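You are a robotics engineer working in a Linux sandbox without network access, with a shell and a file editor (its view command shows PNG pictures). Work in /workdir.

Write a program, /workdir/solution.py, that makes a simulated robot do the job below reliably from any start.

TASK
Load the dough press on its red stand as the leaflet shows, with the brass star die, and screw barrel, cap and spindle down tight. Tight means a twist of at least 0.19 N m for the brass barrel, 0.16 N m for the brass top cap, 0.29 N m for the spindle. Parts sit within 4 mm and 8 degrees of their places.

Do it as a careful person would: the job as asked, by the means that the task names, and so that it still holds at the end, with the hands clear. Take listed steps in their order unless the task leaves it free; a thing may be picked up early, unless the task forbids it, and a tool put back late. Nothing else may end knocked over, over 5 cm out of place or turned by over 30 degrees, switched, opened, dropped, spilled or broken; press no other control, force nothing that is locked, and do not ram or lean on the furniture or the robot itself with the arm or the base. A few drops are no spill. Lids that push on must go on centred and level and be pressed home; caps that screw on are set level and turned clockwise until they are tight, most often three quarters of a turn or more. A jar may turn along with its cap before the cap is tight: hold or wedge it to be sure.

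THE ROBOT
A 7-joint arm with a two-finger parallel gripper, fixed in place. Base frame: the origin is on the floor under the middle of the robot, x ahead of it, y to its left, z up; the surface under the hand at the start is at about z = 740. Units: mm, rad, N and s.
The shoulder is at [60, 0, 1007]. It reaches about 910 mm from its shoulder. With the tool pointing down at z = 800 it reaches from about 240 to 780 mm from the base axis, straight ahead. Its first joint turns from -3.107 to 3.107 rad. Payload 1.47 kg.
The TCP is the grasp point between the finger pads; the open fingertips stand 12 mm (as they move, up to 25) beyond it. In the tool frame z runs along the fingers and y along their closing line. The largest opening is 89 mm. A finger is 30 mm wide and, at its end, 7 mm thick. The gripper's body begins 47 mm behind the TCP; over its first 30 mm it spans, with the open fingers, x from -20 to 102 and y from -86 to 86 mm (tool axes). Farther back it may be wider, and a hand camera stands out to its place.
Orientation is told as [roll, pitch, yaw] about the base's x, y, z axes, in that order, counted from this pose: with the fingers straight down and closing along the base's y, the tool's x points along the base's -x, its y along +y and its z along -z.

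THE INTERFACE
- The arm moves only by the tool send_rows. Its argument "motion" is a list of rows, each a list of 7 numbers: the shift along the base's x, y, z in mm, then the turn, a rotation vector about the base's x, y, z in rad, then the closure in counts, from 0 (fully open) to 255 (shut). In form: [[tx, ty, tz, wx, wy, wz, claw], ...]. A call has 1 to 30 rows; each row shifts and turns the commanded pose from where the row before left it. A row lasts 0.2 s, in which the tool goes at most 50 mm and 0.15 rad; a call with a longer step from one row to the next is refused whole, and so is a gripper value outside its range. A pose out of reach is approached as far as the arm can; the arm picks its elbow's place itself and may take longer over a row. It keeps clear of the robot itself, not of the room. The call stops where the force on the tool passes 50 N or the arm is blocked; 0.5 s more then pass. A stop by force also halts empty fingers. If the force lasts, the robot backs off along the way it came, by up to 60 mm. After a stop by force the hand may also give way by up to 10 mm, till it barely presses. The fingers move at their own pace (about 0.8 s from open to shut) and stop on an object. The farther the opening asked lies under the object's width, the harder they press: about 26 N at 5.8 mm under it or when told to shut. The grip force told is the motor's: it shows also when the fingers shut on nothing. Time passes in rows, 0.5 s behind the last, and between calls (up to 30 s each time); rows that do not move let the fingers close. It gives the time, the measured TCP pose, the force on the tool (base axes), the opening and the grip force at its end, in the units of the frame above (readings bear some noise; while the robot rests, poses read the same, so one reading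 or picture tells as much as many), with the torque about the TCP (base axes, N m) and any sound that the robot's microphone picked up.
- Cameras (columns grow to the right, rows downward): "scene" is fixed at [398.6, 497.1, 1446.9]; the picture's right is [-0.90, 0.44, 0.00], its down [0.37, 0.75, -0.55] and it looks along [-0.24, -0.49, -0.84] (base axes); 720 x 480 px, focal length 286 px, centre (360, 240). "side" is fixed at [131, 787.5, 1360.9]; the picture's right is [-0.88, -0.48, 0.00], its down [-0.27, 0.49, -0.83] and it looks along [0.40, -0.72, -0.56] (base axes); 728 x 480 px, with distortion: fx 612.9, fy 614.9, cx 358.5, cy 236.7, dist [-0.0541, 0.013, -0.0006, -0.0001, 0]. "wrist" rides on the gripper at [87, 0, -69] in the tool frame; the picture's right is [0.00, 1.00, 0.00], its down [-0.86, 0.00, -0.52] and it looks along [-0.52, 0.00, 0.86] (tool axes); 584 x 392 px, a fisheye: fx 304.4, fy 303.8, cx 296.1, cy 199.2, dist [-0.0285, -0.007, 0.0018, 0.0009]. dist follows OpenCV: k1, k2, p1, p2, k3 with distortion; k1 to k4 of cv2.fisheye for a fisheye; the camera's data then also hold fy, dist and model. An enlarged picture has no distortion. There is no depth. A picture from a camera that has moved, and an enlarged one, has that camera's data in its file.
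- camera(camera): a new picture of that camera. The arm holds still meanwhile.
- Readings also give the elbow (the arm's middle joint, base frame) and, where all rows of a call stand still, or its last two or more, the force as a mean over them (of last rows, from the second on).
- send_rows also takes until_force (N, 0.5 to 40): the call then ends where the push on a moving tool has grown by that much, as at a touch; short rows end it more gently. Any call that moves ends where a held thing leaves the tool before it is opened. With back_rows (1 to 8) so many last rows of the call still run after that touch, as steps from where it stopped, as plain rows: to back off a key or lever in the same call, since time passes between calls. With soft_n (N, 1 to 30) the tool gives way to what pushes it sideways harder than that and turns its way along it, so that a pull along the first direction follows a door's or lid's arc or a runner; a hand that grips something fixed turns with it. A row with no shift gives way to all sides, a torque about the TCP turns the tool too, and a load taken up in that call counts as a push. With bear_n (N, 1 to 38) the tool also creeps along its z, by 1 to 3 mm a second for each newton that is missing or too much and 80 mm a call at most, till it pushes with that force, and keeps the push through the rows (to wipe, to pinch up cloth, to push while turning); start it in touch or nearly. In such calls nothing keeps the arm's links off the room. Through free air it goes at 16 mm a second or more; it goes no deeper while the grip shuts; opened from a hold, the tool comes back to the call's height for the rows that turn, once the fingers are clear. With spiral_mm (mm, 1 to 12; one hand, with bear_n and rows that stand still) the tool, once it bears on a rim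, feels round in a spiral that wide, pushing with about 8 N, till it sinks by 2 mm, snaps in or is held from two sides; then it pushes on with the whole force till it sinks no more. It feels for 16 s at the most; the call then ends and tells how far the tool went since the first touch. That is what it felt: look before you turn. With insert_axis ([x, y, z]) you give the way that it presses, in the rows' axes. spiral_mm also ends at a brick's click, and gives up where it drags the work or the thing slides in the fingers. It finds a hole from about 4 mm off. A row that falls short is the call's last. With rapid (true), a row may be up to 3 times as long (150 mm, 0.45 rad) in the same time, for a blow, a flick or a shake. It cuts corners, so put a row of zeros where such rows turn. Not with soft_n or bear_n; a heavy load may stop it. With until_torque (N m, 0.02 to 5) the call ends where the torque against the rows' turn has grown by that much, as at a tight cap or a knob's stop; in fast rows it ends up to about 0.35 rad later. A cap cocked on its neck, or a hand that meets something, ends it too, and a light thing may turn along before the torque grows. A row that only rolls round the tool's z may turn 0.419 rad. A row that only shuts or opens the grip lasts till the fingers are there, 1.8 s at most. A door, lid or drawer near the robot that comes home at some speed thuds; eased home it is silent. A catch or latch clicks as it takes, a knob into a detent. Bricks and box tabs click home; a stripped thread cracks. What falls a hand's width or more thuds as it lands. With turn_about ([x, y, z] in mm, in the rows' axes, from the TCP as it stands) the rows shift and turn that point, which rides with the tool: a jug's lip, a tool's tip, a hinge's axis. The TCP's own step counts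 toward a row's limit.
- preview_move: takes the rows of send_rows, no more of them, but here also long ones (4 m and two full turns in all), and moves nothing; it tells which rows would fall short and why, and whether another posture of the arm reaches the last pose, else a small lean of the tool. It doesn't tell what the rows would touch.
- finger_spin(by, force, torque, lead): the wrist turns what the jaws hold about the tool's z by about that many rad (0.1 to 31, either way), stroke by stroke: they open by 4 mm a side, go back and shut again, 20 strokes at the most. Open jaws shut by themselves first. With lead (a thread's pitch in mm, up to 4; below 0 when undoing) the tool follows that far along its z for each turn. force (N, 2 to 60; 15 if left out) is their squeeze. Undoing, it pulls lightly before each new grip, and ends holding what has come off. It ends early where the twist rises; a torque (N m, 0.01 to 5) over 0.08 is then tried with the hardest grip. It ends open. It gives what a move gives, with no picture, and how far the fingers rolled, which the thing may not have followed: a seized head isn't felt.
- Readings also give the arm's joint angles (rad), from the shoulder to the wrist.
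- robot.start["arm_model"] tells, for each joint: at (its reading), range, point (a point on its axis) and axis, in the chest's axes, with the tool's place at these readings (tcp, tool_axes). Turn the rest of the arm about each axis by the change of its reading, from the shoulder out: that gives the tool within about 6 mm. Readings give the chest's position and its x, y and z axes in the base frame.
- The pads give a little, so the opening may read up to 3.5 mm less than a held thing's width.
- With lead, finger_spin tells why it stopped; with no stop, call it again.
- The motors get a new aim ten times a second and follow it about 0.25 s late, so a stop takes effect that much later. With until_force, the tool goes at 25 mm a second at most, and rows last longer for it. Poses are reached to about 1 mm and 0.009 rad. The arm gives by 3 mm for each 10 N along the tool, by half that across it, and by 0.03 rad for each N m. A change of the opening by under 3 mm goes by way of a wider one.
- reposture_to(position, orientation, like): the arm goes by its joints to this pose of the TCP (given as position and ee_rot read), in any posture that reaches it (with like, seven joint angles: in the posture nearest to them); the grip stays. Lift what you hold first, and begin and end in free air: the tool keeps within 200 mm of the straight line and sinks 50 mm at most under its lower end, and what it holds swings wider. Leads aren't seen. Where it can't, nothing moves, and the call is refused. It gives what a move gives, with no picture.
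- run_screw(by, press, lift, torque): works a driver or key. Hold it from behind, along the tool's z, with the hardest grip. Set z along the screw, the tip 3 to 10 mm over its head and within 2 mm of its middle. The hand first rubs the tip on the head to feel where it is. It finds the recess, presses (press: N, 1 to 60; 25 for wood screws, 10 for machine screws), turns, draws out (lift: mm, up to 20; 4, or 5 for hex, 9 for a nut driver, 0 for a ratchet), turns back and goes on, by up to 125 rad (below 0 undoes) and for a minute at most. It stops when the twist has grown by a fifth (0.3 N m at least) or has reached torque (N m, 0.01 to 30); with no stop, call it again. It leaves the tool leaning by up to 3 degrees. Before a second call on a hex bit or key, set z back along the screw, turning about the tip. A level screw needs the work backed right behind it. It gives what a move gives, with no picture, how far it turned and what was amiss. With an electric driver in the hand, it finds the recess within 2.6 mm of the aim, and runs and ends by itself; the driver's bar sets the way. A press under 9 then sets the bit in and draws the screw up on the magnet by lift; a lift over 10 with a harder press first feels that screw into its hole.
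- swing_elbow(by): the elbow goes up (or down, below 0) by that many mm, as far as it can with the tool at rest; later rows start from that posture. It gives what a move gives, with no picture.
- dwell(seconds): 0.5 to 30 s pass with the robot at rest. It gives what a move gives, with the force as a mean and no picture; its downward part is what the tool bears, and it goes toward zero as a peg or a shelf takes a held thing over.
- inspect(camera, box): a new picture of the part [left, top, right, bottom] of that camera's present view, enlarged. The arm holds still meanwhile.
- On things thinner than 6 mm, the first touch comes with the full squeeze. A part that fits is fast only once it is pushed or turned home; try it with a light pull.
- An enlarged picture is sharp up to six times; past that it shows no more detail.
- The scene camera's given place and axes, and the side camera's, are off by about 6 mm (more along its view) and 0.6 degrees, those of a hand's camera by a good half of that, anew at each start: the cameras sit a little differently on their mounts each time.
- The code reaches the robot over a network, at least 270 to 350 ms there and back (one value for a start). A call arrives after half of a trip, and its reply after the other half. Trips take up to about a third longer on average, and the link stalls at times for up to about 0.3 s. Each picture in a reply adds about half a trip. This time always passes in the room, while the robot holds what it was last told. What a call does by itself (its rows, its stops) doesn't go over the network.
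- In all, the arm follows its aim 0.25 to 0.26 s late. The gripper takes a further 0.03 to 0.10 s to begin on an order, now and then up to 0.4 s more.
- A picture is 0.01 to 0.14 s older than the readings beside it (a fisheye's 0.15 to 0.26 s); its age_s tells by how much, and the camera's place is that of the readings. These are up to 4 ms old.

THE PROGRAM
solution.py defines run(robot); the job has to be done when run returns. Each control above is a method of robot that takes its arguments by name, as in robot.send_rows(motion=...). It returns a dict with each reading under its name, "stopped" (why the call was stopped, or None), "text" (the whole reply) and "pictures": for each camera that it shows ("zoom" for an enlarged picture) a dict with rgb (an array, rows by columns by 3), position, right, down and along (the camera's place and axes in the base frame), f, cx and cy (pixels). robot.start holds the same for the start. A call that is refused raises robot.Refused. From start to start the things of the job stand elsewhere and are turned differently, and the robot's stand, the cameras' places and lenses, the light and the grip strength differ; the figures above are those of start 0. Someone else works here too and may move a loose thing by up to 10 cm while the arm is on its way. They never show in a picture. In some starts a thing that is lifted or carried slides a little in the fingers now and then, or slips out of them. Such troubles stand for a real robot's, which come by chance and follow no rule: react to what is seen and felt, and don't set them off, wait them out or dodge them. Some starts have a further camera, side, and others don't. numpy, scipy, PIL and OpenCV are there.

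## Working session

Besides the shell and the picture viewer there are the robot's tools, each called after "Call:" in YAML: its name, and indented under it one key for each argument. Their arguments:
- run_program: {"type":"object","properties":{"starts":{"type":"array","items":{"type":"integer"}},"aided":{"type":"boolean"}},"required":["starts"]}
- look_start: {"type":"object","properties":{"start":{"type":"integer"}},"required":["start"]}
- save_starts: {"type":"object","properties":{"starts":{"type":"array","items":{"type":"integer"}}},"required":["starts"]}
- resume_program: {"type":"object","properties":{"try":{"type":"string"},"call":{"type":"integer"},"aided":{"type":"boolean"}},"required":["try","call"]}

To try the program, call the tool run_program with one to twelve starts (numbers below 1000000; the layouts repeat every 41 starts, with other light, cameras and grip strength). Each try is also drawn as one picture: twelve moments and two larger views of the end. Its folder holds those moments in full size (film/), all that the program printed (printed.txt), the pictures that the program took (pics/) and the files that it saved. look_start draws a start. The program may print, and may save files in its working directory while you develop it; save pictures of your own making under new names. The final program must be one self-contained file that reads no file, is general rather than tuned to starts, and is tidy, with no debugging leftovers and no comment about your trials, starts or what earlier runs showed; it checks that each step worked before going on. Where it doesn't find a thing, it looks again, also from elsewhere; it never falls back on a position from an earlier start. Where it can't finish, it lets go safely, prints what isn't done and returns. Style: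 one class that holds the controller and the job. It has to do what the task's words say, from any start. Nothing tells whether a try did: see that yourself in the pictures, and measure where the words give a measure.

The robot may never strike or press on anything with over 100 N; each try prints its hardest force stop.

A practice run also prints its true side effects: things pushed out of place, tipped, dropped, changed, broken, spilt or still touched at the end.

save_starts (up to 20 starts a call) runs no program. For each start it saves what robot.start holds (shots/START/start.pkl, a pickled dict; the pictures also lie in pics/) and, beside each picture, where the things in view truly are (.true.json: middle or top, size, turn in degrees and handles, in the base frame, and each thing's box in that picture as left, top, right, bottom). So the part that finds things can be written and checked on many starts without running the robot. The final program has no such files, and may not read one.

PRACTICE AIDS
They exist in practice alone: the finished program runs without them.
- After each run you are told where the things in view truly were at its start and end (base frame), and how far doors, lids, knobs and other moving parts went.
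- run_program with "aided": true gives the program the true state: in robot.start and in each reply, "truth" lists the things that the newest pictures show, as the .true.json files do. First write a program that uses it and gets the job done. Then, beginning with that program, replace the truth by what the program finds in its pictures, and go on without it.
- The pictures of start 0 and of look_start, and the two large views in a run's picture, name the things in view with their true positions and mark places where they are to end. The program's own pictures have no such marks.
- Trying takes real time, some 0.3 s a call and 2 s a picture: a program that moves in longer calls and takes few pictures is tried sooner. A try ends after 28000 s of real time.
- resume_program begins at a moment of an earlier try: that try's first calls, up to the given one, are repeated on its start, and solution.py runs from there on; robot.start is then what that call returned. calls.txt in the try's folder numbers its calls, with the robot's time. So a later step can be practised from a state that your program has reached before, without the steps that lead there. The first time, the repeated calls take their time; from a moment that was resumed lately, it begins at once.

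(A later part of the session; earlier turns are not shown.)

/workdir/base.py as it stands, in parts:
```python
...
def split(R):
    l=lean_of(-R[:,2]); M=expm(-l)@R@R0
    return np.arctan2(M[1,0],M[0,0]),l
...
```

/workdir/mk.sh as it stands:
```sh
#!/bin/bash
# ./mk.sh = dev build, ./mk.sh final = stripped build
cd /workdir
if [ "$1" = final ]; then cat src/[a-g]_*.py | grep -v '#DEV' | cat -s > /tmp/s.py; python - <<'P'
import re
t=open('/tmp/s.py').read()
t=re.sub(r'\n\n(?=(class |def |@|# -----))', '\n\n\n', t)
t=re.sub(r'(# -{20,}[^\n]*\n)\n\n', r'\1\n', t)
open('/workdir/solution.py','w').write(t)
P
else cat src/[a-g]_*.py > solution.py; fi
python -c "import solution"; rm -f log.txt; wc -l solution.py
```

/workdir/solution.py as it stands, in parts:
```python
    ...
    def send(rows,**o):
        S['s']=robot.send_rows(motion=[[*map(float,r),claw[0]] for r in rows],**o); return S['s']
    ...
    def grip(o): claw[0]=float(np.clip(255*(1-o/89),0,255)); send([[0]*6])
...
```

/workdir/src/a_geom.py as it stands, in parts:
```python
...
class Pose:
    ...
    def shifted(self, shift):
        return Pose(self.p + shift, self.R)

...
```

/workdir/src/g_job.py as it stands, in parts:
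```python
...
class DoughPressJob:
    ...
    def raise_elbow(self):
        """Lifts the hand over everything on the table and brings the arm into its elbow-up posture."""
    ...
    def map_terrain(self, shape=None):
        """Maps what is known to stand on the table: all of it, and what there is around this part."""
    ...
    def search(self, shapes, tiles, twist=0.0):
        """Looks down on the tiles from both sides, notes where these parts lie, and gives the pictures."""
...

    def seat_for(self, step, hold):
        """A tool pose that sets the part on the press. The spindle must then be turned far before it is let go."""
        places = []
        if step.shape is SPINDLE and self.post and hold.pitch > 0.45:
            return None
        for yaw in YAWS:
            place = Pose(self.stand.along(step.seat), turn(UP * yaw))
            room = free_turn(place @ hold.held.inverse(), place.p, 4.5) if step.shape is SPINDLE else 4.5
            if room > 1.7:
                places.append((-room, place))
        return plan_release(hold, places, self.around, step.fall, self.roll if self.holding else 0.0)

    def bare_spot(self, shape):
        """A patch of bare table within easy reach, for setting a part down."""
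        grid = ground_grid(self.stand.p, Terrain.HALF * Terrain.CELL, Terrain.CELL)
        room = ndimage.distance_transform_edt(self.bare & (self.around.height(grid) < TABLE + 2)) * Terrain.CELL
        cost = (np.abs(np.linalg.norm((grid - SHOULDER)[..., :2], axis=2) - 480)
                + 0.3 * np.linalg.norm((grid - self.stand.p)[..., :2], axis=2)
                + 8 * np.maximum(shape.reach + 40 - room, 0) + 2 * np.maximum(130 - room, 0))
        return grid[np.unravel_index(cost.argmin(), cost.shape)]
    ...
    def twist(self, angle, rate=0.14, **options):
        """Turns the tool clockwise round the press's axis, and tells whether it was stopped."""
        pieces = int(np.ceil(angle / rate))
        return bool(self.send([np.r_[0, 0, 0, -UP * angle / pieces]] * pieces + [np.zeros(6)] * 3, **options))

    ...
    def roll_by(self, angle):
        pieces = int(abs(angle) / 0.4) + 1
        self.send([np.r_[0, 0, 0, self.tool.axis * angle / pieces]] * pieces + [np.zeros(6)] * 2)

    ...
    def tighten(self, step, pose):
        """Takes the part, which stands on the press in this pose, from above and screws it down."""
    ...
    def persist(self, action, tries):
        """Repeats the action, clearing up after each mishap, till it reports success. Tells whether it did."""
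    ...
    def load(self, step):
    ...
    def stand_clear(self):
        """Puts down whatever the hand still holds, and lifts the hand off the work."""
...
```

```bash
cd /workdir; cut -c1-150 runs/034_start7/printed.txt | awk 'NR<2 || (NR>13 && NR<19) || (NR>36 && NR<68)'; grep -n -i "barrel" runs/032_start7/log.txt | cut -c1-200 | head; grep "set on" runs/032_start*/log.txt | awk -F: '{n[$1]++; if(n[$1]<=3) print}' | cut -c1-150
```

```text
{'die': (816.0, -87.0), 'barrel': (860.0, 86.0)}
fingers rolled: 15.499
strokes: 6
{'die': (816.0, -87.0), 'barrel': (853.0, -83.0)}
{'die': (816.0, -87.0), 'barrel': (853.0, -83.0)}
-2.19 T 0.02 F [0.2, 1.1, -0.4] o 49.3  
-0.41 T -0.05 F [-0.1, 0.0, 0.1] o 48.4  
-0.32 T 0.04 F [2.9, 0.6, 0.3] o 48.4  
-0.22 T -0.03 F [-0.2, -0.2, -2.5] o 48.4  {'die': (816.0, -87.0), 'barrel': (852.0, 154.0)}
-0.13 T -0.04 F [0.1, -0.3, -2.8] o 48.4  
-0.03 T -0.04 F [-0.7, 0.1, 0.1] o 48.4  {'die': (816.0, -87.0), 'barrel': (851.0, 143.0)}
0.07 T 0.03 F [1.1, -0.5, 0.9] o 48.4  
0.16 T 0.06 F [-2.1, -3.1, 0.0] o 48.4  {'die': (816.0, -87.0), 'barrel': (851.0, 131.0)}
0.26 T 0.06 F [0.7, -3.4, -0.6] o 48.4  
0.36 T -0.03 F [-1.9, -3.4, -0.4] o 48.4  {'die': (816.0, -87.0), 'barrel': (851.0, 120.0)}
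0.46 T 0.04 F [2.3, -2.9, 0.1] o 48.4  
0.56 T -0.06 F [0.9, -2.9, 0.5] o 48.4  {'die': (816.0, -87.0), 'barrel': (851.0, 108.0)}
0.65 T 0.02 F [2.7, -1.0, -0.1] o 48.4  
0.74 T 0.02 F [3.8, 0.6, -0.2] o 48.4  {'die': (816.0, -87.0), 'barrel': (851.0, 97.0)}
0.84 T -0.03 F [3.2, -1.3, 0.5] o 48.4  
0.94 T -0.04 F [1.5, -2.4, -0.8] o 48.4  {'die': (816.0, -87.0), 'barrel': (851.0, 86.0)}
1.04 T -0.01 F [3.3, -0.4, 0.1] o 48.4  
1.13 T 0.01 F [2.4, -0.5, -1.4] o 48.4  {'die': (816.0, -87.0), 'barrel': (851.0, 74.0)}
1.23 T 0.03 F [6.2, 0.6, -1.0] o 48.4  
1.32 T 0.00 F [2.2, -1.6, 0.9] o 48.4  {'die': (816.0, -87.0), 'barrel': (851.0, 63.0)}
1.42 T 0.34 F [3.0, -2.5, -1.3] o 48.7  
1.51 T 0.51 F [-0.2, 2.1, -2.6] o 49.2  {'die': (816.0, -87.0), 'barrel': (851.0, 57.0)}
1.61 T 0.14 F [2.1, 0.2, -1.2] o 49.5  
1.70 T 0.16 F [-1.2, 2.7, 0.3] o 49.3  {'die': (816.0, -87.0), 'barrel': (851.0, 57.0)}
1.80 T 0.05 F [0.5, 1.0, 0.2] o 48.2  
1.89 T 0.39 F [-0.1, 1.3, -0.1] o 49.5  {'die': (816.0, -87.0), 'barrel': (851.0, 56.0)}
1.99 T 0.21 F [1.6, -0.2, 2.7] o 49.5  
2.09 T 0.20 F [1.3, 2.2, 1.9] o 49.2  {'die': (816.0, -87.0), 'barrel': (851.0, 56.0)}
2.19 T 0.25 F [2.4, 1.7, 2.2] o 48.7  
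2.27 T 0.50 F [1.8, 3.3, 2.4] o 48.9  {'die': (816.0, -87.0), 'barrel': (851.0, 56.0)}
2.20 T -0.10 F [3.3, -2.2, 0.4] o 48.8  
2.10 T -0.09 F [1.3, -0.9, 1.2] o 48.8  {'die': (816.0, -87.0), 'barrel': (851.0, 61.0)}
12:examine brass barrel [-0.1 -0.4 0.9 t14/14] [-0.5 -0.4 0.4 t14/14] sup 0.85 col 0.98
19:TRUTH {'brass star die': ([521.0, 320.0, 816.0], None, -87.0), 'dough roll': ([650.0, -12.0, 764.0], None, -40.0), 'white piston': ([381.0, 151.0, 753.0], None, -134.0), 'brass barrel': ([520.0, 32
20:on press brass barrel [ 0.22 -0.02  9.35] tilt 0.1 sup 0.98 col 0.85 [-0.2 -0.0 0.5 t0/0]
23:TRUTH {'brass star die': ([521.0, 320.0, 816.0], None, -87.0), 'dough roll': ([650.0, -12.0, 764.0], None, -40.0), 'white piston': ([381.0, 151.0, 753.0], None, -134.0), 'brass barrel': ([520.0, 32
24:on press brass barrel [ 0.07 -0.04  0.02] tilt 0.1 sup 0.99 col 0.85 [-0.3 -0.0 0.2 t0/0]
25:LOADED brass barrel 406.8 cpu 74 wall 478
49:TRUTH {'brass star die': ([521.0, 320.0, 816.0], None, -87.0), 'dough roll': ([518.0, 320.0, 846.0], None, -13.0), 'white piston': ([520.0, 320.0, 883.0], None, -130.0), 'brass barrel': ([520.0, 32
53:TRUTH {'brass star die': ([521.0, 320.0, 816.0], None, -88.0), 'dough roll': ([518.0, 320.0, 846.0], None, -14.0), 'white piston': ([520.0, 320.0, 883.0], None, -130.0), 'brass barrel': ([520.0, 32
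65:TRUTH {'brass star die': ([521.0, 320.0, 816.0], None, -88.0), 'dough roll': ([518.0, 320.0, 846.0], None, -14.0), 'white piston': ([520.0, 320.0, 883.0], None, -130.0), 'brass barrel': ([520.0, 32
68:TRUTH {'brass star die': ([521.0, 320.0, 816.0], None, -88.0), 'dough roll': ([518.0, 320.0, 846.0], None, -15.0), 'white piston': ([520.0, 320.0, 883.0], None, -132.0), 'brass barrel': ([520.0, 32
runs/032_start10/log.txt:set on short -0.3 [0.34 0.41 8.57] True [0.0, 0.1, 0.3] 46.4
runs/032_start10/log.txt:set on short 0.7 [ 0.41 -0.18 11.94] True [0.8, 0.4, -1.9] 49.5
runs/032_start10/log.txt:set on short 1.5 [ 0.71 -0.08 72.27] False [0.3, 0.0, -1.3] 37.5
runs/032_start2/log.txt:set on short 0.4 [0.84 0.23 8.35] True [0.1, 0.4, 0.2] 46.8
runs/032_start2/log.txt:set on short 0.6 [-0.19  0.4  11.77] True [0.1, 1.2, -4.9] 48.5
runs/032_start2/log.txt:set on short 0.5 [-0.04 -0.09 71.38] False [-0.1, -0.2, 0.5] 37.3
runs/032_start24/log.txt:set on short -0.4 [0.23 0.31 8.31] True [0.1, -1.0, 0.0] 46.5
runs/032_start24/log.txt:set on short 1.1 [ 0.69  0.62 12.36] True [0.3, 0.8, -2.7] 49.4
runs/032_start24/log.txt:set on short -0.4 [ 0.11  0.67 73.16] False [0.4, 0.9, -0.2] 37.0
runs/032_start26/log.txt:set on short -0.2 [0.2  0.47 7.82] True [-1.2, 0.1, 0.3] 46.6
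runs/032_start26/log.txt:set on short 1.1 [ 0.07  0.52 12.28] True [0.6, -0.3, -1.8] 49.7
runs/032_start26/log.txt:set on short -0.6 [ 0.28 -0.45 77.27] False [-0.8, -1.1, -1.0] 37.1
runs/032_start27/log.txt:set on short -0.3 [0.78 0.08 7.66] True [0.0, 1.2, 0.8] 46.9
runs/032_start27/log.txt:set on short 0.9 [ 0.33 -0.19 12.11] True [-0.3, 0.0, -1.6] 48.6
runs/032_start27/log.txt:set on short 0.2 [ 1.39 -0.09 71.4 ] False [0.1, 0.0, -0.6] 37.2
runs/032_start29/log.txt:set on short 0.3 [0.86 0.34 8.34] True [-0.6, -0.5, -0.2] 46.8
runs/032_start29/log.txt:set on short 0.9 [-0.11 -0.2  12.08] True [0.0, 0.5, -2.9] 49.5
runs/032_start29/log.txt:set on short -1.5 [ 0.96  2.17 70.27] False [-0.6, -0.2, 0.5] 37.7
runs/032_start30/log.txt:set on short 0.4 [0.12 1.   8.35] True [0.0, -0.5, 0.5] 47.0
runs/032_start30/log.txt:set on short -0.8 [ 0.15 -0.39 10.44] True [0.8, 2.9, -3.5] 49.7
runs/032_start30/log.txt:set on short -1.5 [ 1.03  0.58 67.67] False [0.2, -0.1, -1.4] 37.2
runs/032_start7/log.txt:set on short 0.6 [0.69 0.45 8.57] True [-1.0, 0.0, 1.1] 46.6
runs/032_start7/log.txt:set on short 1.0 [-0.61  0.13 12.23] True [1.3, 2.6, -3.8] 48.9
runs/032_start7/log.txt:set on short -0.6 [-0.71 -0.02 70.71] False [0.3, -0.1, -1.4] 36.8
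```

```bash
cd /workdir; ./lg.sh 031 | grep -A3 "thread\|===" | grep -v "^--" | grep "===\|wind" | cut -c1-200; for d in runs/030_start* runs/029_start*; do echo $d $(grep TRUTH $d/log.txt | tail -1 | python -c "
import sys
l=sys.stdin.read()
if l:
    d=eval(l[l.index('TRUTH')+6:]); print({k.split()[-1]:(v[0],v[2]) for k,v in d.items() if k.split()[-1] in('die','barrel','spindle')})"); done;  for d in runs/031_start*; do echo $d $(grep TRUTH $d/log.txt | tail -1 | python -c "
import sys
l=sys.stdin.read()
if l:
    d=eval(l[l.index('TRUTH')+6:]); print({k.split()[-1]:(v[0],v[2]) for k,v in d.items() if k.split()[-1] in('die','barrel','spindle')})"); done; tail -5 runs/031_start17/log.txt | cut -c1-900
```

```text
=== /workdir/runs/031_start17
=== /workdir/runs/031_start18
=== /workdir/runs/031_start21
=== /workdir/runs/031_start22
=== /workdir/runs/031_start23
=== /workdir/runs/031_start25
=== /workdir/runs/031_start27
=== /workdir/runs/031_start28
runs/030_start11 {'die': ([571.0, 270.0, 816.0], -154.0), 'barrel': ([570.0, 270.0, 851.0], 75.0), 'spindle': ([570.0, 270.0, 942.0], 20.0)}
runs/030_start12 {'die': ([570.0, 269.0, 816.0], -89.0), 'barrel': ([570.0, 270.0, 851.0], 113.0), 'spindle': ([570.0, 270.0, 942.0], 21.0)}
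runs/030_start15 {'die': ([520.0, 271.0, 816.0], -55.0), 'barrel': ([520.0, 270.0, 851.0], 38.0), 'spindle': ([520.0, 270.0, 942.0], 22.0)}
runs/030_start16 {'die': ([570.0, 320.0, 816.0], -101.0), 'barrel': ([570.0, 320.0, 851.0], -83.0), 'spindle': ([570.0, 320.0, 942.0], -4.0)}
runs/030_start5
runs/030_start8 {'die': ([520.0, 319.0, 816.0], 154.0), 'barrel': ([520.0, 320.0, 851.0], -45.0), 'spindle': ([520.0, 320.0, 942.0], -159.0)}
runs/029_start11
runs/029_start12
runs/029_start14 {'die': ([570.0, 270.0, 816.0], 67.0), 'barrel': ([570.0, 270.0, 851.0], 120.0), 'spindle': ([570.0, 270.0, 942.0], -8.0)}
runs/029_start15
runs/029_start16
runs/029_start5
runs/029_start6 {'die': ([521.0, 220.0, 816.0], 46.0), 'barrel': ([520.0, 220.0, 851.0], -75.0), 'spindle': ([520.0, 220.0, 942.0], -158.0)}
runs/029_start8 {'die': ([520.0, 319.0, 816.0], 156.0), 'barrel': ([520.0, 320.0, 851.0], 75.0), 'spindle': ([533.0, 301.0, 949.0], 41.0)}
runs/031_start17 {'die': ([521.0, 320.0, 816.0], 63.0), 'barrel': ([520.0, 320.0, 851.0], 96.0), 'spindle': ([520.0, 320.0, 942.0], 17.0)}
runs/031_start18 {'die': ([571.0, 71.0, 816.0], 19.0), 'barrel': ([570.0, 70.0, 851.0], -80.0), 'spindle': ([570.0, 70.0, 942.0], -14.0)}
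runs/031_start21 {'die': ([520.0, 321.0, 816.0], -147.0), 'barrel': ([520.0, 320.0, 851.0], 119.0), 'spindle': ([520.0, 320.0, 942.0], 18.0)}
runs/031_start22 {'die': ([519.0, 320.0, 816.0], -48.0), 'barrel': ([520.0, 320.0, 851.0], -18.0), 'spindle': ([520.0, 320.0, 942.0], 19.0)}
runs/031_start23 {'die': ([521.0, 321.0, 816.0], 118.0), 'barrel': ([520.0, 320.0, 851.0], 141.0), 'spindle': ([520.0, 320.0, 942.0], 18.0)}
runs/031_start25 {'die': ([519.0, 321.0, 816.0], 71.0), 'barrel': ([520.0, 320.0, 851.0], 154.0), 'spindle': ([520.0, 320.0, 942.0], 18.0)}
runs/031_start27 {'die': ([569.0, 71.0, 816.0], -37.0), 'barrel': ([570.0, 70.0, 851.0], -126.0), 'spindle': ([570.0, 70.0, 942.0], -14.0)}
runs/031_start28 {'die': ([520.0, 320.0, 816.0], -119.0), 'barrel': ([520.0, 320.0, 851.0], 130.0), 'spindle': ([520.0, 320.0, 942.0], 18.0)}
TRUTH {'brass star die': ([521.0, 320.0, 816.0], None, 63.0), 'dough roll': ([518.0, 320.0, 846.0], None, -159.0), 'white piston': ([519.0, 321.0, 883.0], None, 107.0), 'brass barrel': ([520.0, 320.0, 851.0], None, 100.0), 'brass top cap': ([520.0, 320.0, 898.0], None, 153.0), 'spindle': ([520.0, 320.0, 951.0], None, 162.0)}
on press spindle [ 0.07 -0.01  9.89] tilt 0.6 sup 0.85 col 0.74 [-0.1 0.1 0.5 t1/0]
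z997.1 z996.2 z994.1 z993.0 z990.9 z989.6   0.95:0.10   1.00:0.15   1.04:0.15   1.09:0.17   1.14:0.16   1.19:0.21   1.23:0.22   1.28:0.21   1.33:0.29   1.38:0.23   1.43:0.30   1.48:0.32   1.52:0.32   1.57:0.33   1.62:0.41  steady [0.33, 0.35, 0.32, 0.32, 0.31]  1.67:0.40   1.71:0.42  steady [0.36, 0.36, 0.34, 0.37, 0.39]  1.76:0.45  steady [0.44, 0.35, 0.38, 0.41, 0.4]TRUTH {'brass star die': ([521.0, 320.0, 816.0], None, 63.0), 'dough roll': ([519.0, 320.0, 846.0], None, -160.0), 'white piston': ([520.0, 321.0, 883.0], None, 105.0), 'brass barrel': ([520.0, 320.0, 851.0], None, 96.0), 'brass top cap': ([520.0, 320.0, 899.0], None, 149.0), 'spindle': ([520.0, 320.0, 942.0], None, 17.0)}
on press spindle [-0.14  0.58  0.1 ] tilt 0.6 sup 0.82 col 0.60 [-0.3 0.7 -0.2 t1/0]
LOADED spindle 1181.0 cpu 158 wall 1218
```

```bash
cd /workdir; ls shots | head -40 | tr '\n' ' '; python - <<'P'
import json,glob
f=sorted(glob.glob('shots/3/pics/*.true.json'))[0]
print(f); 
d=json.load(open(f))
for t in (d if isinstance(d,list) else d.get('things',d)):
    print({k:v for k,v in t.items() if k!='box'})
P
```

```text
0 1 10 11 12 13 14 15 16 17 18 19 2 20 21 22 23 24 25 26 27 28 29 3 30 4 5 6 7 8 9 shots/3/pics/000_scene.true.json
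{'name': 'brass star die', 'centre': [451.0, 17.0, 746.0], 'size': [47.0, 47.0, 12.0], 'yaw': -151.0, 'tilt': 0, 'foot_top_z': [740.0, 752.0]}
{'name': 'dough roll', 'centre': [476.0, -180.0, 764.0], 'size': [38.0, 38.0, 48.0], 'yaw': 84.0, 'tilt': 0, 'foot_top_z': [740.0, 788.0]}
{'name': 'white piston', 'centre': [782.0, 110.0, 753.0], 'size': [41.0, 41.0, 26.0], 'yaw': 7.0, 'tilt': 0, 'foot_top_z': [740.0, 766.0]}
{'name': 'brass barrel', 'centre': [457.0, 117.0, 787.0], 'size': [59.0, 59.0, 94.0], 'yaw': -69.0, 'tilt': 0, 'foot_top_z': [740.0, 834.0]}
{'name': 'brass top cap', 'centre': [759.0, -174.0, 752.0], 'size': [58.0, 58.0, 25.0], 'yaw': -27.0, 'tilt': 0, 'foot_top_z': [740.0, 765.0]}
{'name': 'spindle', 'centre': [690.0, -55.0, 796.0], 'size': [64.0, 18.0, 92.0], 'yaw': -90.0, 'tilt': 0, 'foot_top_z': [750.0, 842.0]}
```

```bash
cd /workdir; ./mk.sh; cat > x_ramp.py <<'P'


class X(DoughPressJob):
    def yaws(self):
        t=self.robot.inspect(camera='wrist',box=[150,100,450,380]).get('truth',[])
        return {x['name'].split()[-1]:(x['centre'] if 'die' in x['name'] else x['centre'][2],x.get('yaw')) for x in t if x['centre'][2]>810 and 'leaflet' not in x['name']}
    def fine(self, name, most=0.6):
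        log('FINE', name, self.yaws())
        out=[]; hi=0
        while self.roll<2.7:
            self.send([np.r_[0,0,-0.05*3/6.283,0,0,-0.05]]+[np.zeros(6)]*3)
            T=self.state['wrist_torque'][2]; out.append(f'{T:.2f}')
            hi+= T>most
            if len(out)%8==0 or hi>=2:
                log(' ', f'{self.roll:.2f}', ' '.join(out[-8:]), self.state['opening'], self.yaws())
            if hi>=2: break
        return hi>=2
    def spin(self, step, width):
        self.state = self.robot.finger_spin(by=16.3, force=20, lead=PITCH)
        self.claw = 255 * (1 - self.state["opening"] / FULL_OPENING)
        self.roll_by(-1.6 - self.roll); self.grip(0)
        self.fine(step.shape.name, .42)
        self.grip(width+10)
        return True
    def wind(self, step, width):
        log('WIND', self.yaws())
        for k in range(16):
            self.grip(0)
            first=self.roll
            stop = self.twist(max(2.1 - first, 0.1), rate=0.1, until_torque=0.09) if k<6 else True
            log('stroke',k,first,self.roll,stop,self.yaws())
            tight = stop and self.fine('spindle', .55)
            self.grip(width + 10)
            if tight: return True
            self.send([np.r_[-UP * PITCH * (self.roll - first) / (2 * np.pi), 0, 0, 0]])
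            self.roll_by(-np.pi)
    def run(self):
        self.raise_elbow(); self.persist(self.find_stand, 2); self.persist(self.survey, 3)
        for k in ((1,4,5) if self.stand.p[1]<100 else (0,1,4,5)):
            self.load(STEPS[k])
        self.stand_clear()
def run(robot):
    np.set_printoptions(suppress=True, precision=2, linewidth=200)
    X(robot).run()
P
cat x_ramp.py >> solution.py; python -c "import solution"
```

```text
1713 solution.py
```

Call:
run_program:
  starts: [27,7,10]
  aided: true

```text
start 27: the program ran to its end; ended at 936 s after 410 calls; force stops 0; side effects: none; picture: runs/035_start27/film.png
truly, at the start (base frame, mm): brass star die middle [645.0, 314.0, 753.0], turned 13.0 degrees; dough roll middle [454.0, -269.0, 764.0], turned -89.0 degrees; white piston middle [435.0, 31.0, 753.0], turned 34.0 degrees; brass barrel middle [745.0, 218.0, 787.0], turned -55.0 degrees; brass top cap middle [650.0, -302.0, 752.0], turned -16.0 degrees; spindle middle [716.0, -104.0, 796.0], turned -90.0 degrees; steel ribbon die middle [539.0, 288.0, 755.0], turned -97.0 degrees; orange laddu middle [540.0, 390.0, 763.0], turned -176.0 degrees; die board middle [584.0, 240.0, 745.0], turned -97.0 degrees; cup of fried rings middle [613.0, 390.0, 760.0], turned -35.0 degrees; orange laddu middle [540.0, 463.0, 763.0], turned 137.0 degrees
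truly, at the end (base frame, mm): brass star die middle [645.0, 314.0, 753.0], turned 13.0 degrees; dough roll middle [454.0, -269.0, 764.0], turned -89.0 degrees; white piston middle [435.0, 31.0, 753.0], turned 34.0 degrees; brass barrel middle [570.0, 70.0, 851.0], turned -75.0 degrees; brass top cap middle [570.0, 70.0, 898.0], turned 39.0 degrees; spindle middle [570.0, 70.0, 942.0], turned 29.0 degrees; die board middle [584.0, 240.0, 745.0], turned -97.0 degrees; spindle board middle [671.0, -104.0, 765.0], turned -90.0 degrees; steel ribbon die middle [539.0, 288.0, 755.0], turned -97.0 degrees; press leaflet middle [921.0, -23.0, 873.0], turned -93.0 degrees

start 7: the program ran to its end; ended at 962 s after 438 calls; force stops 0; side effects: none; picture: runs/035_start7/film.png
truly, at the start (base frame, mm): brass star die middle [588.0, 280.0, 752.0], turned -92.0 degrees; dough roll middle [650.0, -12.0, 764.0], turned -40.0 degrees; white piston middle [381.0, 151.0, 753.0], turned -134.0 degrees; brass barrel middle [653.0, 469.0, 793.0], turned 83.0 degrees; brass top cap middle [397.0, -20.0, 752.0], turned 63.0 degrees; spindle middle [595.0, 144.0, 796.0], turned -92.0 degrees
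truly, at the end (base frame, mm): brass star die middle [521.0, 320.0, 816.0], turned -88.0 degrees; dough roll middle [650.0, -12.0, 764.0], turned -40.0 degrees; white piston middle [381.0, 151.0, 753.0], turned -134.0 degrees; brass barrel middle [520.0, 320.0, 851.0], turned 54.0 degrees; brass top cap middle [520.0, 320.0, 898.0], turned 93.0 degrees; spindle middle [520.0, 320.0, 942.0], turned 59.0 degrees; spindle board middle [550.0, 146.0, 765.0], turned -92.0 degrees; die board middle [545.0, 485.0, 745.0], turned -90.0 degrees; steel ribbon die middle [495.0, 527.0, 755.0], turned -90.0 degrees; press leaflet middle [805.0, 134.0, 873.0], turned -95.0 degrees

start 10: the program ran to its end; ended at 992 s after 413 calls; force stops 0; side effects: none; picture: runs/035_start10/film.png
truly, at the start (base frame, mm): brass star die middle [595.0, 305.0, 751.0], turned 137.0 degrees; dough roll middle [615.0, -98.0, 764.0], turned -85.0 degrees; white piston middle [522.0, 50.0, 763.0], turned 53.0 degrees; brass barrel middle [700.0, 417.0, 787.0], turned -103.0 degrees; brass top cap middle [655.0, 206.0, 752.0], turned -133.0 degrees; spindle middle [582.0, 52.0, 796.0], turned -90.0 degrees; steel ribbon die middle [489.0, 429.0, 755.0], turned -86.0 degrees; die board middle [542.0, 391.0, 745.0], turned -86.0 degrees; spindle board middle [537.0, 52.0, 765.0], turned -90.0 degrees
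truly, at the end (base frame, mm): brass star die middle [520.0, 220.0, 816.0], turned 138.0 degrees; dough roll middle [615.0, -98.0, 764.0], turned -85.0 degrees; white piston middle [522.0, 50.0, 763.0], turned 53.0 degrees; brass barrel middle [520.0, 220.0, 851.0], turned -120.0 degrees; brass top cap middle [520.0, 220.0, 898.0], turned -128.0 degrees; spindle middle [520.0, 220.0, 942.0], turned 60.0 degrees; spindle board middle [537.0, 52.0, 765.0], turned -90.0 degrees; die board middle [542.0, 391.0, 745.0], turned -86.0 degrees; steel ribbon die middle [489.0, 429.0, 755.0], turned -86.0 degrees; press leaflet middle [850.0, 121.0, 873.0], turned -96.0 degrees
```

```bash
cd /workdir; for s in 27 7 10; do echo == $s; grep -E "^(FINE|  |WIND|stroke|thread|MISHAP)" runs/035_start$s/log.txt | grep -v steady | cut -c1-200 | sed "s/'//g" | awk '/^stroke/ && /False/ {next} /^FINE/ {n=0} {n++; if(!(/^  / && n<4 && !sp)) print} /^WIND/ {sp=1}'; done
```

```text
== 27
FINE brass barrel {barrel: (852.0, 69.0)}
  -0.40 0.02 -0.04 0.02 -0.01 0.04 0.01 0.04 -0.02 48.9 {barrel: (852.0, 1.0)}
  -0.01 -0.01 -0.04 0.05 0.03 0.04 -0.02 0.02 -0.05 48.9 {barrel: (851.0, -22.0)}
  0.37 -0.02 -0.02 0.01 -0.02 0.03 0.00 -0.03 -0.02 48.9 {barrel: (851.0, -45.0)}
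  0.74 -0.01 0.04 0.16 0.12 0.14 0.27 0.27 0.29 48.9 {barrel: (851.0, -68.0)}
  1.13 0.32 0.33 0.41 0.34 0.30 0.25 0.15 0.22 49.0 {barrel: (851.0, -75.0)}
  1.52 0.08 0.30 0.45 0.35 0.26 0.23 0.23 0.14 49.3 {barrel: (851.0, -75.0)}
  1.66 0.35 0.26 0.23 0.23 0.14 0.07 0.38 0.46 49.3 {barrel: (851.0, -75.0)}
FINE brass top cap {barrel: (851.0, -75.0), cap: (900.0, -175.0)}
  -0.41 -0.02 0.03 -0.03 0.04 0.00 0.03 0.01 0.00 57.5 {barrel: (851.0, -75.0), cap: (899.0, 116.0)}
  -0.01 0.05 -0.01 0.04 0.01 0.04 0.02 0.03 0.02 57.5 {barrel: (851.0, -75.0), cap: (899.0, 93.0)}
  0.38 0.00 0.03 0.00 0.03 0.02 0.03 0.03 0.05 57.5 {barrel: (851.0, -75.0), cap: (899.0, 70.0)}
  0.77 0.00 0.01 0.10 0.10 0.20 0.18 0.24 0.29 57.5 {barrel: (851.0, -75.0), cap: (899.0, 48.0)}
  1.17 0.25 0.28 0.32 0.38 0.34 0.25 0.20 0.13 57.1 {barrel: (851.0, -75.0), cap: (898.0, 39.0)}
  1.30 0.38 0.34 0.25 0.20 0.13 0.19 0.51 0.44 57.8 {barrel: (851.0, -75.0), cap: (898.0, 39.0)}
thread 4.5 rise 0.0 [0.97, 0.07, -3.69] [  0.99   0.45 103.22] 2.51
WIND {barrel: (851.0, -75.0), cap: (898.0, 39.0), spindle: (952.0, 132.0)}
stroke 6 -1.056 -1.056 True {barrel: (851.0, -75.0), cap: (898.0, 39.0), spindle: (943.0, 158.0)}
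FINE spindle {barrel: (851.0, -75.0), cap: (898.0, 39.0), spindle: (943.0, 158.0)}
  -0.65 0.04 0.07 0.02 0.07 0.05 0.05 0.07 0.06 63.8 {barrel: (851.0, -75.0), cap: (898.0, 39.0), spindle: (943.0, 136.0)}
  -0.25 0.05 0.05 0.01 0.04 0.05 0.04 0.03 0.03 63.8 {barrel: (851.0, -75.0), cap: (898.0, 39.0), spindle: (943.0, 113.0)}
  0.15 0.07 0.05 0.03 0.07 0.01 0.06 0.06 0.05 63.8 {barrel: (851.0, -75.0), cap: (898.0, 39.0), spindle: (942.0, 90.0)}
  0.56 0.02 0.04 0.04 0.03 0.02 0.01 0.06 0.07 63.8 {barrel: (851.0, -75.0), cap: (898.0, 39.0), spindle: (942.0, 67.0)}
  0.94 0.02 0.02 0.05 0.07 0.14 0.19 0.19 0.23 63.8 {barrel: (851.0, -75.0), cap: (898.0, 39.0), spindle: (942.0, 44.0)}
  1.28 0.23 0.25 0.27 0.36 0.33 0.39 0.60 0.69 64.5 {barrel: (851.0, -75.0), cap: (898.0, 39.0), spindle: (942.0, 29.0)}
== 7
FINE brass barrel {die: ([521.0, 320.0, 816.0], -87.0), barrel: (852.0, -130.0)}
  -0.26 0.05 0.04 0.02 0.04 0.01 0.03 -0.05 0.06 48.8 {die: ([521.0, 320.0, 816.0], -87.0), barrel: (852.0, 159.0)}
  0.12 0.04 0.03 0.04 0.04 -0.01 -0.02 0.06 -0.06 48.8 {die: ([521.0, 320.0, 816.0], -87.0), barrel: (851.0, 136.0)}
  0.50 0.02 0.01 0.04 -0.03 0.03 0.04 -0.02 0.01 48.8 {die: ([521.0, 320.0, 816.0], -87.0), barrel: (851.0, 113.0)}
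  0.88 0.00 -0.02 -0.03 -0.04 0.06 -0.04 -0.03 -0.04 48.8 {die: ([521.0, 320.0, 816.0], -87.0), barrel: (851.0, 90.0)}
  1.27 0.04 -0.04 -0.03 0.03 0.03 -0.06 0.00 -0.04 48.8 {die: ([521.0, 320.0, 816.0], -87.0), barrel: (851.0, 66.0)}
  1.64 0.04 0.12 0.36 0.39 0.44 0.24 0.25 0.19 49.6 {die: ([521.0, 320.0, 816.0], -87.0), barrel: (851.0, 56.0)}
  1.81 0.44 0.24 0.25 0.19 0.10 0.17 -0.05 0.52 49.0 {die: ([521.0, 320.0, 816.0], -87.0), barrel: (851.0, 56.0)}
FINE brass top cap {die: ([521.0, 320.0, 816.0], -87.0), barrel: (851.0, 56.0), cap: (899.0, -120.0)}
  -0.29 0.04 0.04 0.06 0.02 0.02 0.04 0.03 0.04 58.0 {die: ([521.0, 320.0, 816.0], -87.0), barrel: (851.0, 56.0), cap: (899.0, 172.0)}
  0.11 0.02 0.05 0.02 0.04 0.04 0.04 0.02 0.04 58.0 {die: ([521.0, 320.0, 816.0], -87.0), barrel: (851.0, 56.0), cap: (899.0, 149.0)}
  0.49 0.04 0.03 0.03 0.02 0.01 0.03 0.00 0.02 58.0 {die: ([521.0, 320.0, 816.0], -87.0), barrel: (851.0, 56.0), cap: (899.0, 126.0)}
  0.86 0.06 0.00 0.11 0.08 0.17 0.17 0.21 0.23 58.0 {die: ([521.0, 320.0, 816.0], -87.0), barrel: (851.0, 56.0), cap: (898.0, 104.0)}
  1.24 0.27 0.30 0.26 0.29 0.29 0.34 0.35 0.61 57.7 {die: ([521.0, 320.0, 816.0], -88.0), barrel: (851.0, 55.0), cap: (898.0, 94.0)}
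  1.53 0.35 0.61 0.40 0.31 0.31 0.03 0.33 0.59 57.4 {die: ([521.0, 320.0, 816.0], -88.0), barrel: (851.0, 54.0), cap: (898.0, 94.0)}
thread 4.5 rise 0.0 [-2.33, 0.81, -2.97] [  0.53   0.75 103.  ] 2.468
thread 4.5 rise 0.1 [-2.33, 1.3, -6.4] [  0.35   0.81 103.1 ] 2.468
WIND {die: ([521.0, 320.0, 816.0], -88.0), barrel: (851.0, 54.0), cap: (898.0, 94.0), spindle: (951.0, 162.0)}
stroke 6 -1.04 -1.04 True {die: ([521.0, 320.0, 816.0], -88.0), barrel: (851.0, 54.0), cap: (898.0, 94.0), spindle: (943.0, -171.0)}
FINE spindle {die: ([521.0, 320.0, 816.0], -88.0), barrel: (851.0, 54.0), cap: (898.0, 94.0), spindle: (943.0, -171.0)}
  -0.65 -0.01 0.04 0.05 0.03 0.04 0.04 0.02 0.03 64.0 {die: ([521.0, 320.0, 816.0], -88.0), barrel: (851.0, 54.0), cap: (898.0, 94.0), spindle: (942.0, 166.0)}
  -0.26 0.01 0.06 0.03 0.04 0.06 0.06 0.05 0.05 64.0 {die: ([521.0, 320.0, 816.0], -88.0), barrel: (851.0, 54.0), cap: (898.0, 94.0), spindle: (942.0, 143.0)}
  0.13 0.01 0.07 0.09 0.05 0.02 0.07 -0.01 0.04 64.0 {die: ([521.0, 320.0, 816.0], -88.0), barrel: (851.0, 54.0), cap: (898.0, 94.0), spindle: (942.0, 120.0)}
  0.53 0.00 0.00 0.02 0.00 0.05 0.02 0.04 0.03 64.0 {die: ([521.0, 320.0, 816.0], -88.0), barrel: (851.0, 54.0), cap: (898.0, 94.0), spindle: (942.0, 97.0)}
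  0.91 0.04 0.06 0.03 0.08 0.11 0.14 0.18 0.23 64.0 {die: ([521.0, 320.0, 816.0], -88.0), barrel: (851.0, 54.0), cap: (898.0, 94.0), spindle: (942.0, 75.0)}
  1.24 0.23 0.25 0.31 0.32 0.35 0.38 0.65 0.68 64.0 {die: ([521.0, 320.0, 816.0], -88.0), barrel: (851.0, 54.0), cap: (898.0, 93.0), spindle: (942.0, 59.0)}
== 10
FINE brass barrel {die: ([520.0, 220.0, 816.0], 138.0), barrel: (852.0, 29.0)}
  -0.39 -0.02 -0.04 0.02 -0.02 0.01 0.01 -0.01 -0.02 49.4 {die: ([520.0, 220.0, 816.0], 138.0), barrel: (852.0, -40.0)}
  -0.00 0.01 0.00 -0.02 0.00 -0.01 -0.03 0.04 0.03 49.4 {die: ([520.0, 220.0, 816.0], 138.0), barrel: (851.0, -63.0)}
  0.39 -0.03 -0.05 -0.04 -0.03 0.00 0.02 -0.04 -0.03 49.4 {die: ([520.0, 220.0, 816.0], 138.0), barrel: (851.0, -86.0)}
  0.78 -0.05 0.00 0.05 0.08 -0.04 0.21 0.23 0.23 49.4 {die: ([520.0, 220.0, 816.0], 138.0), barrel: (851.0, -108.0)}
  1.18 0.32 0.34 -0.03 0.05 0.27 0.15 0.12 0.05 48.7 {die: ([520.0, 220.0, 816.0], 138.0), barrel: (851.0, -120.0)}
  1.27 -0.03 0.05 0.27 0.15 0.12 0.05 0.52 0.53 49.1 {die: ([520.0, 220.0, 816.0], 138.0), barrel: (851.0, -120.0)}
FINE brass top cap {die: ([520.0, 220.0, 816.0], 138.0), barrel: (851.0, -120.0), cap: (900.0, 18.0)}
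  -0.40 0.01 0.05 -0.01 0.02 0.00 -0.01 0.03 -0.01 57.1 {die: ([520.0, 220.0, 816.0], 138.0), barrel: (851.0, -120.0), cap: (899.0, -51.0)}
  -0.00 0.04 0.05 -0.02 0.02 -0.04 0.01 0.05 0.00 57.1 {die: ([520.0, 220.0, 816.0], 138.0), barrel: (851.0, -120.0), cap: (899.0, -74.0)}
  0.40 0.06 0.02 0.04 0.01 0.03 0.04 0.04 0.05 57.1 {die: ([520.0, 220.0, 816.0], 138.0), barrel: (851.0, -120.0), cap: (899.0, -97.0)}
  0.79 0.01 0.05 0.09 0.11 0.13 0.19 0.25 0.25 57.1 {die: ([520.0, 220.0, 816.0], 138.0), barrel: (851.0, -120.0), cap: (899.0, -119.0)}
  1.02 0.19 0.25 0.25 0.29 0.26 0.28 0.68 0.72 57.4 {die: ([520.0, 220.0, 816.0], 138.0), barrel: (851.0, -120.0), cap: (898.0, -128.0)}
thread 4.5 rise 0.0 [-0.32, 0.86, -2.15] [ -0.77   0.09 104.05] 2.321
thread 4.5 rise 0.1 [0.04, 0.69, -7.71] [ -0.77   0.19 104.15] 2.323
WIND {die: ([520.0, 220.0, 816.0], 138.0), barrel: (851.0, -120.0), cap: (898.0, -128.0), spindle: (952.0, 162.0)}
stroke 6 -1.035 -1.035 True {die: ([520.0, 220.0, 816.0], 138.0), barrel: (851.0, -120.0), cap: (898.0, -128.0), spindle: (943.0, 177.0)}
FINE spindle {die: ([520.0, 220.0, 816.0], 138.0), barrel: (851.0, -120.0), cap: (898.0, -128.0), spindle: (943.0, 177.0)}
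  -0.64 0.05 0.03 0.01 0.04 0.05 0.03 0.05 0.05 64.2 {die: ([520.0, 220.0, 816.0], 138.0), barrel: (851.0, -120.0), cap: (898.0, -128.0), spindle: (943.0, 154.0)}
  -0.25 0.04 0.05 0.05 0.03 0.05 0.05 0.06 0.05 64.2 {die: ([520.0, 220.0, 816.0], 138.0), barrel: (851.0, -120.0), cap: (898.0, -128.0), spindle: (942.0, 132.0)}
  0.14 0.04 0.02 0.05 0.08 0.07 0.07 0.02 0.02 64.2 {die: ([520.0, 220.0, 816.0], 138.0), barrel: (851.0, -120.0), cap: (898.0, -128.0), spindle: (942.0, 109.0)}
  0.53 0.07 0.06 -0.02 0.01 0.02 0.03 0.02 0.10 64.2 {die: ([520.0, 220.0, 816.0], 138.0), barrel: (851.0, -120.0), cap: (898.0, -128.0), spindle: (942.0, 86.0)}
  0.92 0.12 0.16 0.21 0.23 0.30 0.34 0.39 0.39 64.2 {die: ([520.0, 220.0, 816.0], 138.0), barrel: (851.0, -120.0), cap: (898.0, -128.0), spindle: (942.0, 64.0)}
  1.05 0.23 0.30 0.34 0.39 0.39 0.33 0.73 0.88 64.4 {die: ([520.0, 220.0, 816.0], 138.0), barrel: (851.0, -120.0), cap: (898.0, -128.0), spindle: (942.0, 60.0)}
```

```bash
cd /workdir; for d in 032_start10 032_start24 032_start27 035_start27 035_start10 035_start7 032_start7 032_start26 032_start29 032_start30 032_start2 031_start17 031_start18 031_start21 031_start22 031_start23 031_start25 031_start27 031_start28; do python - $d <<'P'
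import sys,re
d=sys.argv[1]; o={}
for l in open(f'runs/{d}/log.txt'):
    m=re.search(r'on press (.*?) \[([^]]*)\] tilt (\S+) sup (\S+)',l)
    if m and float(m.group(4))>.6: o.setdefault(m.group(1).split()[-1],[]).append((float(m.group(2).split()[2]),m.group(3)))
print(d,' | '.join(f"{k} "+' '.join(f'{z:.2f}' for z,t in v[-2:])+(f' d{v[-2][0]-v[-1][0]:.2f}' if len(v)>1 else f' t{v[-1][1]}') for k,v in o.items()))
P
done
```

```text
032_start10 die -0.17 t0.4 | barrel 9.37 0.56 d8.81 | roll -1.11 t2.1 | piston -1.78 t1.9 | cap 8.84 -0.22 d9.06 | spindle 9.70 -0.05 d9.75
032_start24 die -0.60 t1.6 | barrel 9.49 0.43 d9.06 | roll -1.06 t1.8 | piston -1.63 t1.9 | cap 9.13 0.10 d9.03 | spindle 10.39 -0.20 d10.59
032_start27 die -0.02 t1.2 | barrel 9.31 0.53 d8.78 | roll -1.48 t1.5 | piston -1.36 t1.7 | cap 8.96 0.21 d8.75 | spindle 10.60 -0.30 d10.90
035_start27 barrel 9.32 0.18 d9.14 | cap 8.96 0.04 d8.92 | spindle 9.63 -0.10 d9.73
035_start10 die 0.00 t1.3 | barrel 9.26 0.01 d9.25 | cap 8.90 0.21 d8.69 | spindle 9.90 0.31 d9.59
035_start7 die 0.11 t1.1 | barrel 9.34 0.30 d9.04 | cap 8.77 -0.61 d9.38 | spindle 10.18 -0.52 d10.70
032_start7 die -0.08 t1.0 | barrel 9.35 0.02 d9.33 | roll -1.29 t0.9 | piston -0.99 t2.1 | cap 8.64 -0.32 d8.96 | spindle 9.62 0.21 d9.41
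032_start26 die -0.02 -0.38 d0.36 | barrel 9.07 0.01 d9.06 | roll -1.76 t1.2 | piston -1.92 t1.6 | cap 8.88 -0.41 d9.29 | spindle 10.24 -0.09 d10.33
032_start29 die -0.19 t1.3 | barrel 9.17 -0.11 d9.28 | roll -1.18 t1.5 | piston -0.96 t1.6 | cap 8.79 -0.41 d9.20 | spindle 9.53 -0.13 d9.66
032_start30 die 0.06 t0.4 | barrel 9.32 -0.51 d9.83 | roll -1.92 t0.4 | piston -1.66 t1.8 | cap 8.74 0.57 d8.17 | spindle 10.13 0.01 d10.12
032_start2 die -0.17 t1.2 | barrel 9.46 0.29 d9.17 | roll -1.32 t2.0 | piston -0.92 t1.7 | cap 9.24 -0.06 d9.30 | spindle 10.05 0.22 d9.83
031_start17 die -0.20 0.08 d-0.28 | barrel 9.47 0.43 d9.04 | roll -1.50 t2.0 | piston -0.82 t1.9 | cap 9.46 -0.08 d9.54 | spindle 9.89 0.10 d9.79
031_start18 die -0.60 t1.4 | barrel 9.66 -0.55 d10.21 | roll -1.77 t1.0 | piston -2.16 t2.1 | cap 8.88 -0.28 d9.16 | spindle 9.69 -0.30 d9.99
031_start21 die -0.70 t0.6 | barrel 9.23 -0.05 d9.28 | roll -1.72 t0.8 | piston -1.54 t1.9 | cap 8.81 -0.43 d9.24 | spindle 9.52 -0.14 d9.66
031_start22 die -0.33 t1.2 | barrel 9.13 0.20 d8.93 | roll -1.49 t0.8 | piston -0.82 t1.8 | cap 9.27 -0.22 d9.49 | spindle 10.46 0.66 d9.80
031_start23 die -0.06 -0.41 d0.35 | barrel 9.41 0.12 d9.29 | roll -2.11 t0.5 | piston -1.13 t1.6 | cap 8.67 -0.72 d9.39 | spindle 9.48 -0.01 d9.49
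031_start25 die -0.29 t0.5 | barrel 9.24 -0.34 d9.58 | roll -1.51 t1.7 | piston -1.76 t1.8 | cap 9.05 -0.31 d9.36 | spindle 9.57 0.06 d9.51
031_start27 die -0.17 t1.7 | barrel 9.25 -0.11 d9.36 | roll -1.82 t1.7 | piston -1.77 t2.1 | cap 8.72 0.19 d8.53 | spindle 9.77 -0.33 d10.10
031_start28 die -0.17 t0.9 | barrel 9.49 0.58 d8.91 | roll -1.24 t2.1 | piston -0.78 t1.7 | cap 9.29 -0.22 d9.51 | spindle 9.79 0.04 d9.75
```

```bash
cd /workdir; for d in 032_start10 032_start24 032_start27 030_start16 029_start14 032_start7 032_start26 032_start29 032_start30 032_start2 031_start17 031_start18 031_start21 031_start22 031_start23 031_start25 031_start27 031_start28; do echo $d $(grep -m1 neck runs/$d/log.txt | cut -c1-30) $(grep "set on" runs/$d/log.txt | head -2 | cut -c13-38 | tr '\n' '|') $(grep "on press brass star\|on press brass barrel" runs/$d/log.txt | head -2 | sed -E 's/on press brass (star )?//; s/tilt.*col [0-9.]*//' | tr '\n' '|'); done | cut -c1-220
```

```text
032_start10 neck [520.42 220.21 802.24] 0. -0.3 [0.34 0.41 8.57] Tru| 0.7 [ 0.41 -0.18 11.94] T| die [-0.05 -0.09 -0.17] [0.4 0.1 0.1 t0/0]|barrel [0.19 0.13 9.37] [0.6 0.3 0.1 t0/0]|
032_start24 neck [565.07 310.64 802.74] 0. -0.4 [0.23 0.31 8.31] Tru| 1.1 [ 0.69 0.62 12.36] T| die [ 0.52 0.35 -0.6 ] [-0.4 -0.0 0.1 t2/0]|barrel [0.1 0.2 9.49] [-0.8 -0.2 0.7 t0/0]|
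032_start27 neck [569.44 69.99 802.31] 0. -0.3 [0.78 0.08 7.66] Tru| 0.9 [ 0.33 -0.19 12.11] T| die [ 0.65 0.13 -0.02] [0.1 0.1 0.3 t1/0]|barrel [-0.07 -0.08 9.31] [-0.6 -0.1 0.1 t0/0]|
030_start16 neck [570.01 320.17 802.37] 0. -0.7 [-0.05 -0.24 10.49] | 0.1 [-164.38 36.29 -43| die [-0.11 0.01 -0.19] [-0.1 0.2 0.2 t1/0]|barrel [ 0.13 -0.17 9.4 ] [0.1 0.0 0.3 t0/0]|
029_start14 neck [570.18 269.96 802.76] 0. 1.3 [0.33 0.38 9.26] True| -1.1 [ 0.02 0.13 10.16] | die [ 0.33 -0.75 -5.86] [-16.5 -36.8 -3.1 t6/23]|die [-0.53 -0.41 -5.68] [-17.4 -36.5 -2.9 t7/23]|
032_start7 neck [519.59 320.02 802.69] 0. 0.6 [0.69 0.45 8.57] True| 1.0 [-0.61 0.13 12.23] T| die [ 1.05 0.08 -0.08] [-0.4 0.1 0.6 t1/0]|barrel [ 0.22 -0.02 9.35] [-0.2 -0.0 0.5 t0/0]|
032_start26 neck [495.41 452.25 801.95] 0. -0.2 [0.2 0.47 7.82] Tru| 1.1 [ 0.07 0.52 12.28] T| die [ 0.8 0.14 -0.02] [0.2 -0.6 -0.1 t1/0]|die [ 0.82 -0.1 -0.38] [0.2 -0.9 -0.4 t1/0]|
032_start29 neck [569.64 320.5 802.42] 0. 0.3 [0.86 0.34 8.34] True| 0.9 [-0.11 -0.2 12.08] T| die [ 1.09 0.28 -0.19] [-0.3 0.8 0.2 t1/0]|barrel [-0.08 0.08 9.17] [-0.4 0.6 0.1 t0/0]|
032_start30 neck [423.79 522.57 803.27] 0. 0.4 [0.12 1. 8.35] True| -0.8 [ 0.15 -0.39 10.44] | die [-0.21 0.67 0.06] [-0.4 -0.8 1.3 t0/0]|barrel [-0.08 0.2 9.32] [-0.3 -0.2 1.1 t0/0]|
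032_start2 neck [ 629.04 -177.38 802.6 ] 0.4 [0.84 0.23 8.35] True| 0.6 [-0.19 0.4 11.77] T| die [ 0.92 -0.21 -0.17] [-0.0 -0.6 0.4 t1/0]|barrel [0.18 0.04 9.46] [0.2 -0.3 0.6 t0/0]|
031_start17 neck [519.81 320.14 802.15] 0. 0.5 [0.93 0.36 8.49] True| 0.4 [-224.06 97.35 -61| die [ 0.73 0.31 -0.2 ] [-0.5 0.4 -0.0 t2/0]|barrel [-0.81 -0.61 -1.07] [-16.0 -90.5 55.6 t0/19]|
031_start18 neck [569.69 70.14 802.6 ] 0. 2.1 [-1.31 -0.54 10.07] T| 1.0 [-0.57 -0.33 12.19] T| die [ 0.95 0.86 -0.6 ] [-0.4 -0.0 -0.0 t1/0]|barrel [0.24 0.07 9.66] [-0.1 0.2 0.8 t0/0]|
031_start21 neck [520.19 320.21 802.13] 0. -0.5 [0.57 0.3 7.53] Tru| 0.3 [ 0.54 0.2 11.54] T| die [ 0.39 0.49 -0.7 ] [0.6 -0.3 -0.6 t1/0]|barrel [0. 0.28 9.23] [0.2 0.5 -0.1 t0/0]|
031_start22 neck [520.06 319.69 802.02] 0. 0.1 [-0.07 0.23 8.12] T| -0.0 [ 0.55 0.53 11.17] | die [-0.55 0.34 -0.33] [0.5 0.0 -0.3 t1/0]|barrel [ 0.17 -0.04 9.13] [0.2 -0.4 -0.4 t0/0]|
031_start23 neck [519.27 320.5 802.35] 0. -0.0 [1.12 0.78 7.97] Tru| 0.5 [-164.62 89.47 -31| die [ 0.89 0.6 -0.06] [-0.8 0.1 0.3 t2/0]|die [ 0.88 0.57 -0.41] [-0.9 0.1 -0.1 t1/0]|
031_start25 neck [519.87 319.79 802.26] 0. -0.3 [-0.02 0.54 7.7 ] | 0.9 [ 0.55 0.41 12.14] T| die [-0.47 0.16 -0.29] [0.4 -1.0 -0.0 t0/0]|barrel [0.15 0.03 9.24] [0.0 -0.2 0.0 t0/0]|
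031_start27 neck [569.45 70. 801.99] 0. -0.1 [-0.09 0.49 8.54] | 0.8 [-0.22 -0.05 11.98] T| die [-0.58 0.7 -0.17] [-0.1 -0.3 -0.2 t2/0]|barrel [ 0.05 -0.18 9.25] [-0.5 -0.2 -0.3 t0/0]|
031_start28 neck [519.25 320.22 802. ] 0. 0.2 [-0.16 -0.43 8.15] T| 0.4 [-0.12 0.42 11.63] T| die [-0.33 -0.64 -0.17] [-1.1 -0.4 -0.2 t1/0]|barrel [-0.05 0.18 9.49] [-0.8 0.4 -0.0 t0/0]|
```

```bash
cd /workdir; ./mk.sh; python - <<'P'
t=open('x_ramp.py').read()
t=t[:t.index('    def run(self):')]+'''    def seat_for(self, step, hold):
        tool=super().seat_for(step, hold)
        return tool.shifted(np.array([0,1.3,0])) if tool and step.shape is DIE and self.stand.p[1]<100 else tool
    def run(self):
        self.raise_elbow(); self.persist(self.find_stand, 2); self.persist(self.survey, 3)
        y=self.stand.p[1]
        if y>300: self.load(STEPS[1])
        elif y<100: self.load(STEPS[0]); self.load(STEPS[1])
        else:
            self.load(STEPS[0]); self.load(replace(STEPS[1], torque=0, home=11.2))
            pose=self.loaded[BARREL]
            self.load(replace(STEPS[2], fall=72))
            del self.loaded[BARREL]; del self.loaded[DOUGH]; self.loose[BARREL]=pose; self.map_terrain(BARREL)
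            self.tighten(STEPS[1], pose)
        self.stand_clear()
def run(robot):
    np.set_printoptions(suppress=True, precision=2, linewidth=200)
    X(robot).run()
'''
t=t.replace("x['centre'] if 'die' in x['name']","x['centre'] if 'die' in x['name'] or 'dough' in x['name']")
t=t.replace("        self.fine(step.shape.name, .42)\n","""        self.fine(step.shape.name, .42)
        out=[]
        for k in range(8):
            self.send([np.r_[0,0,0.05*3/6.283,0,0,0.05]]+[np.zeros(6)]*3); out.append(self.state['wrist_torque'][2])
        log('  back',out,self.yaws())
""")
open('x_ramp2.py','w').write(t)
P
cat x_ramp2.py >> solution.py; python -c "import solution"
```

```text
1713 solution.py
```

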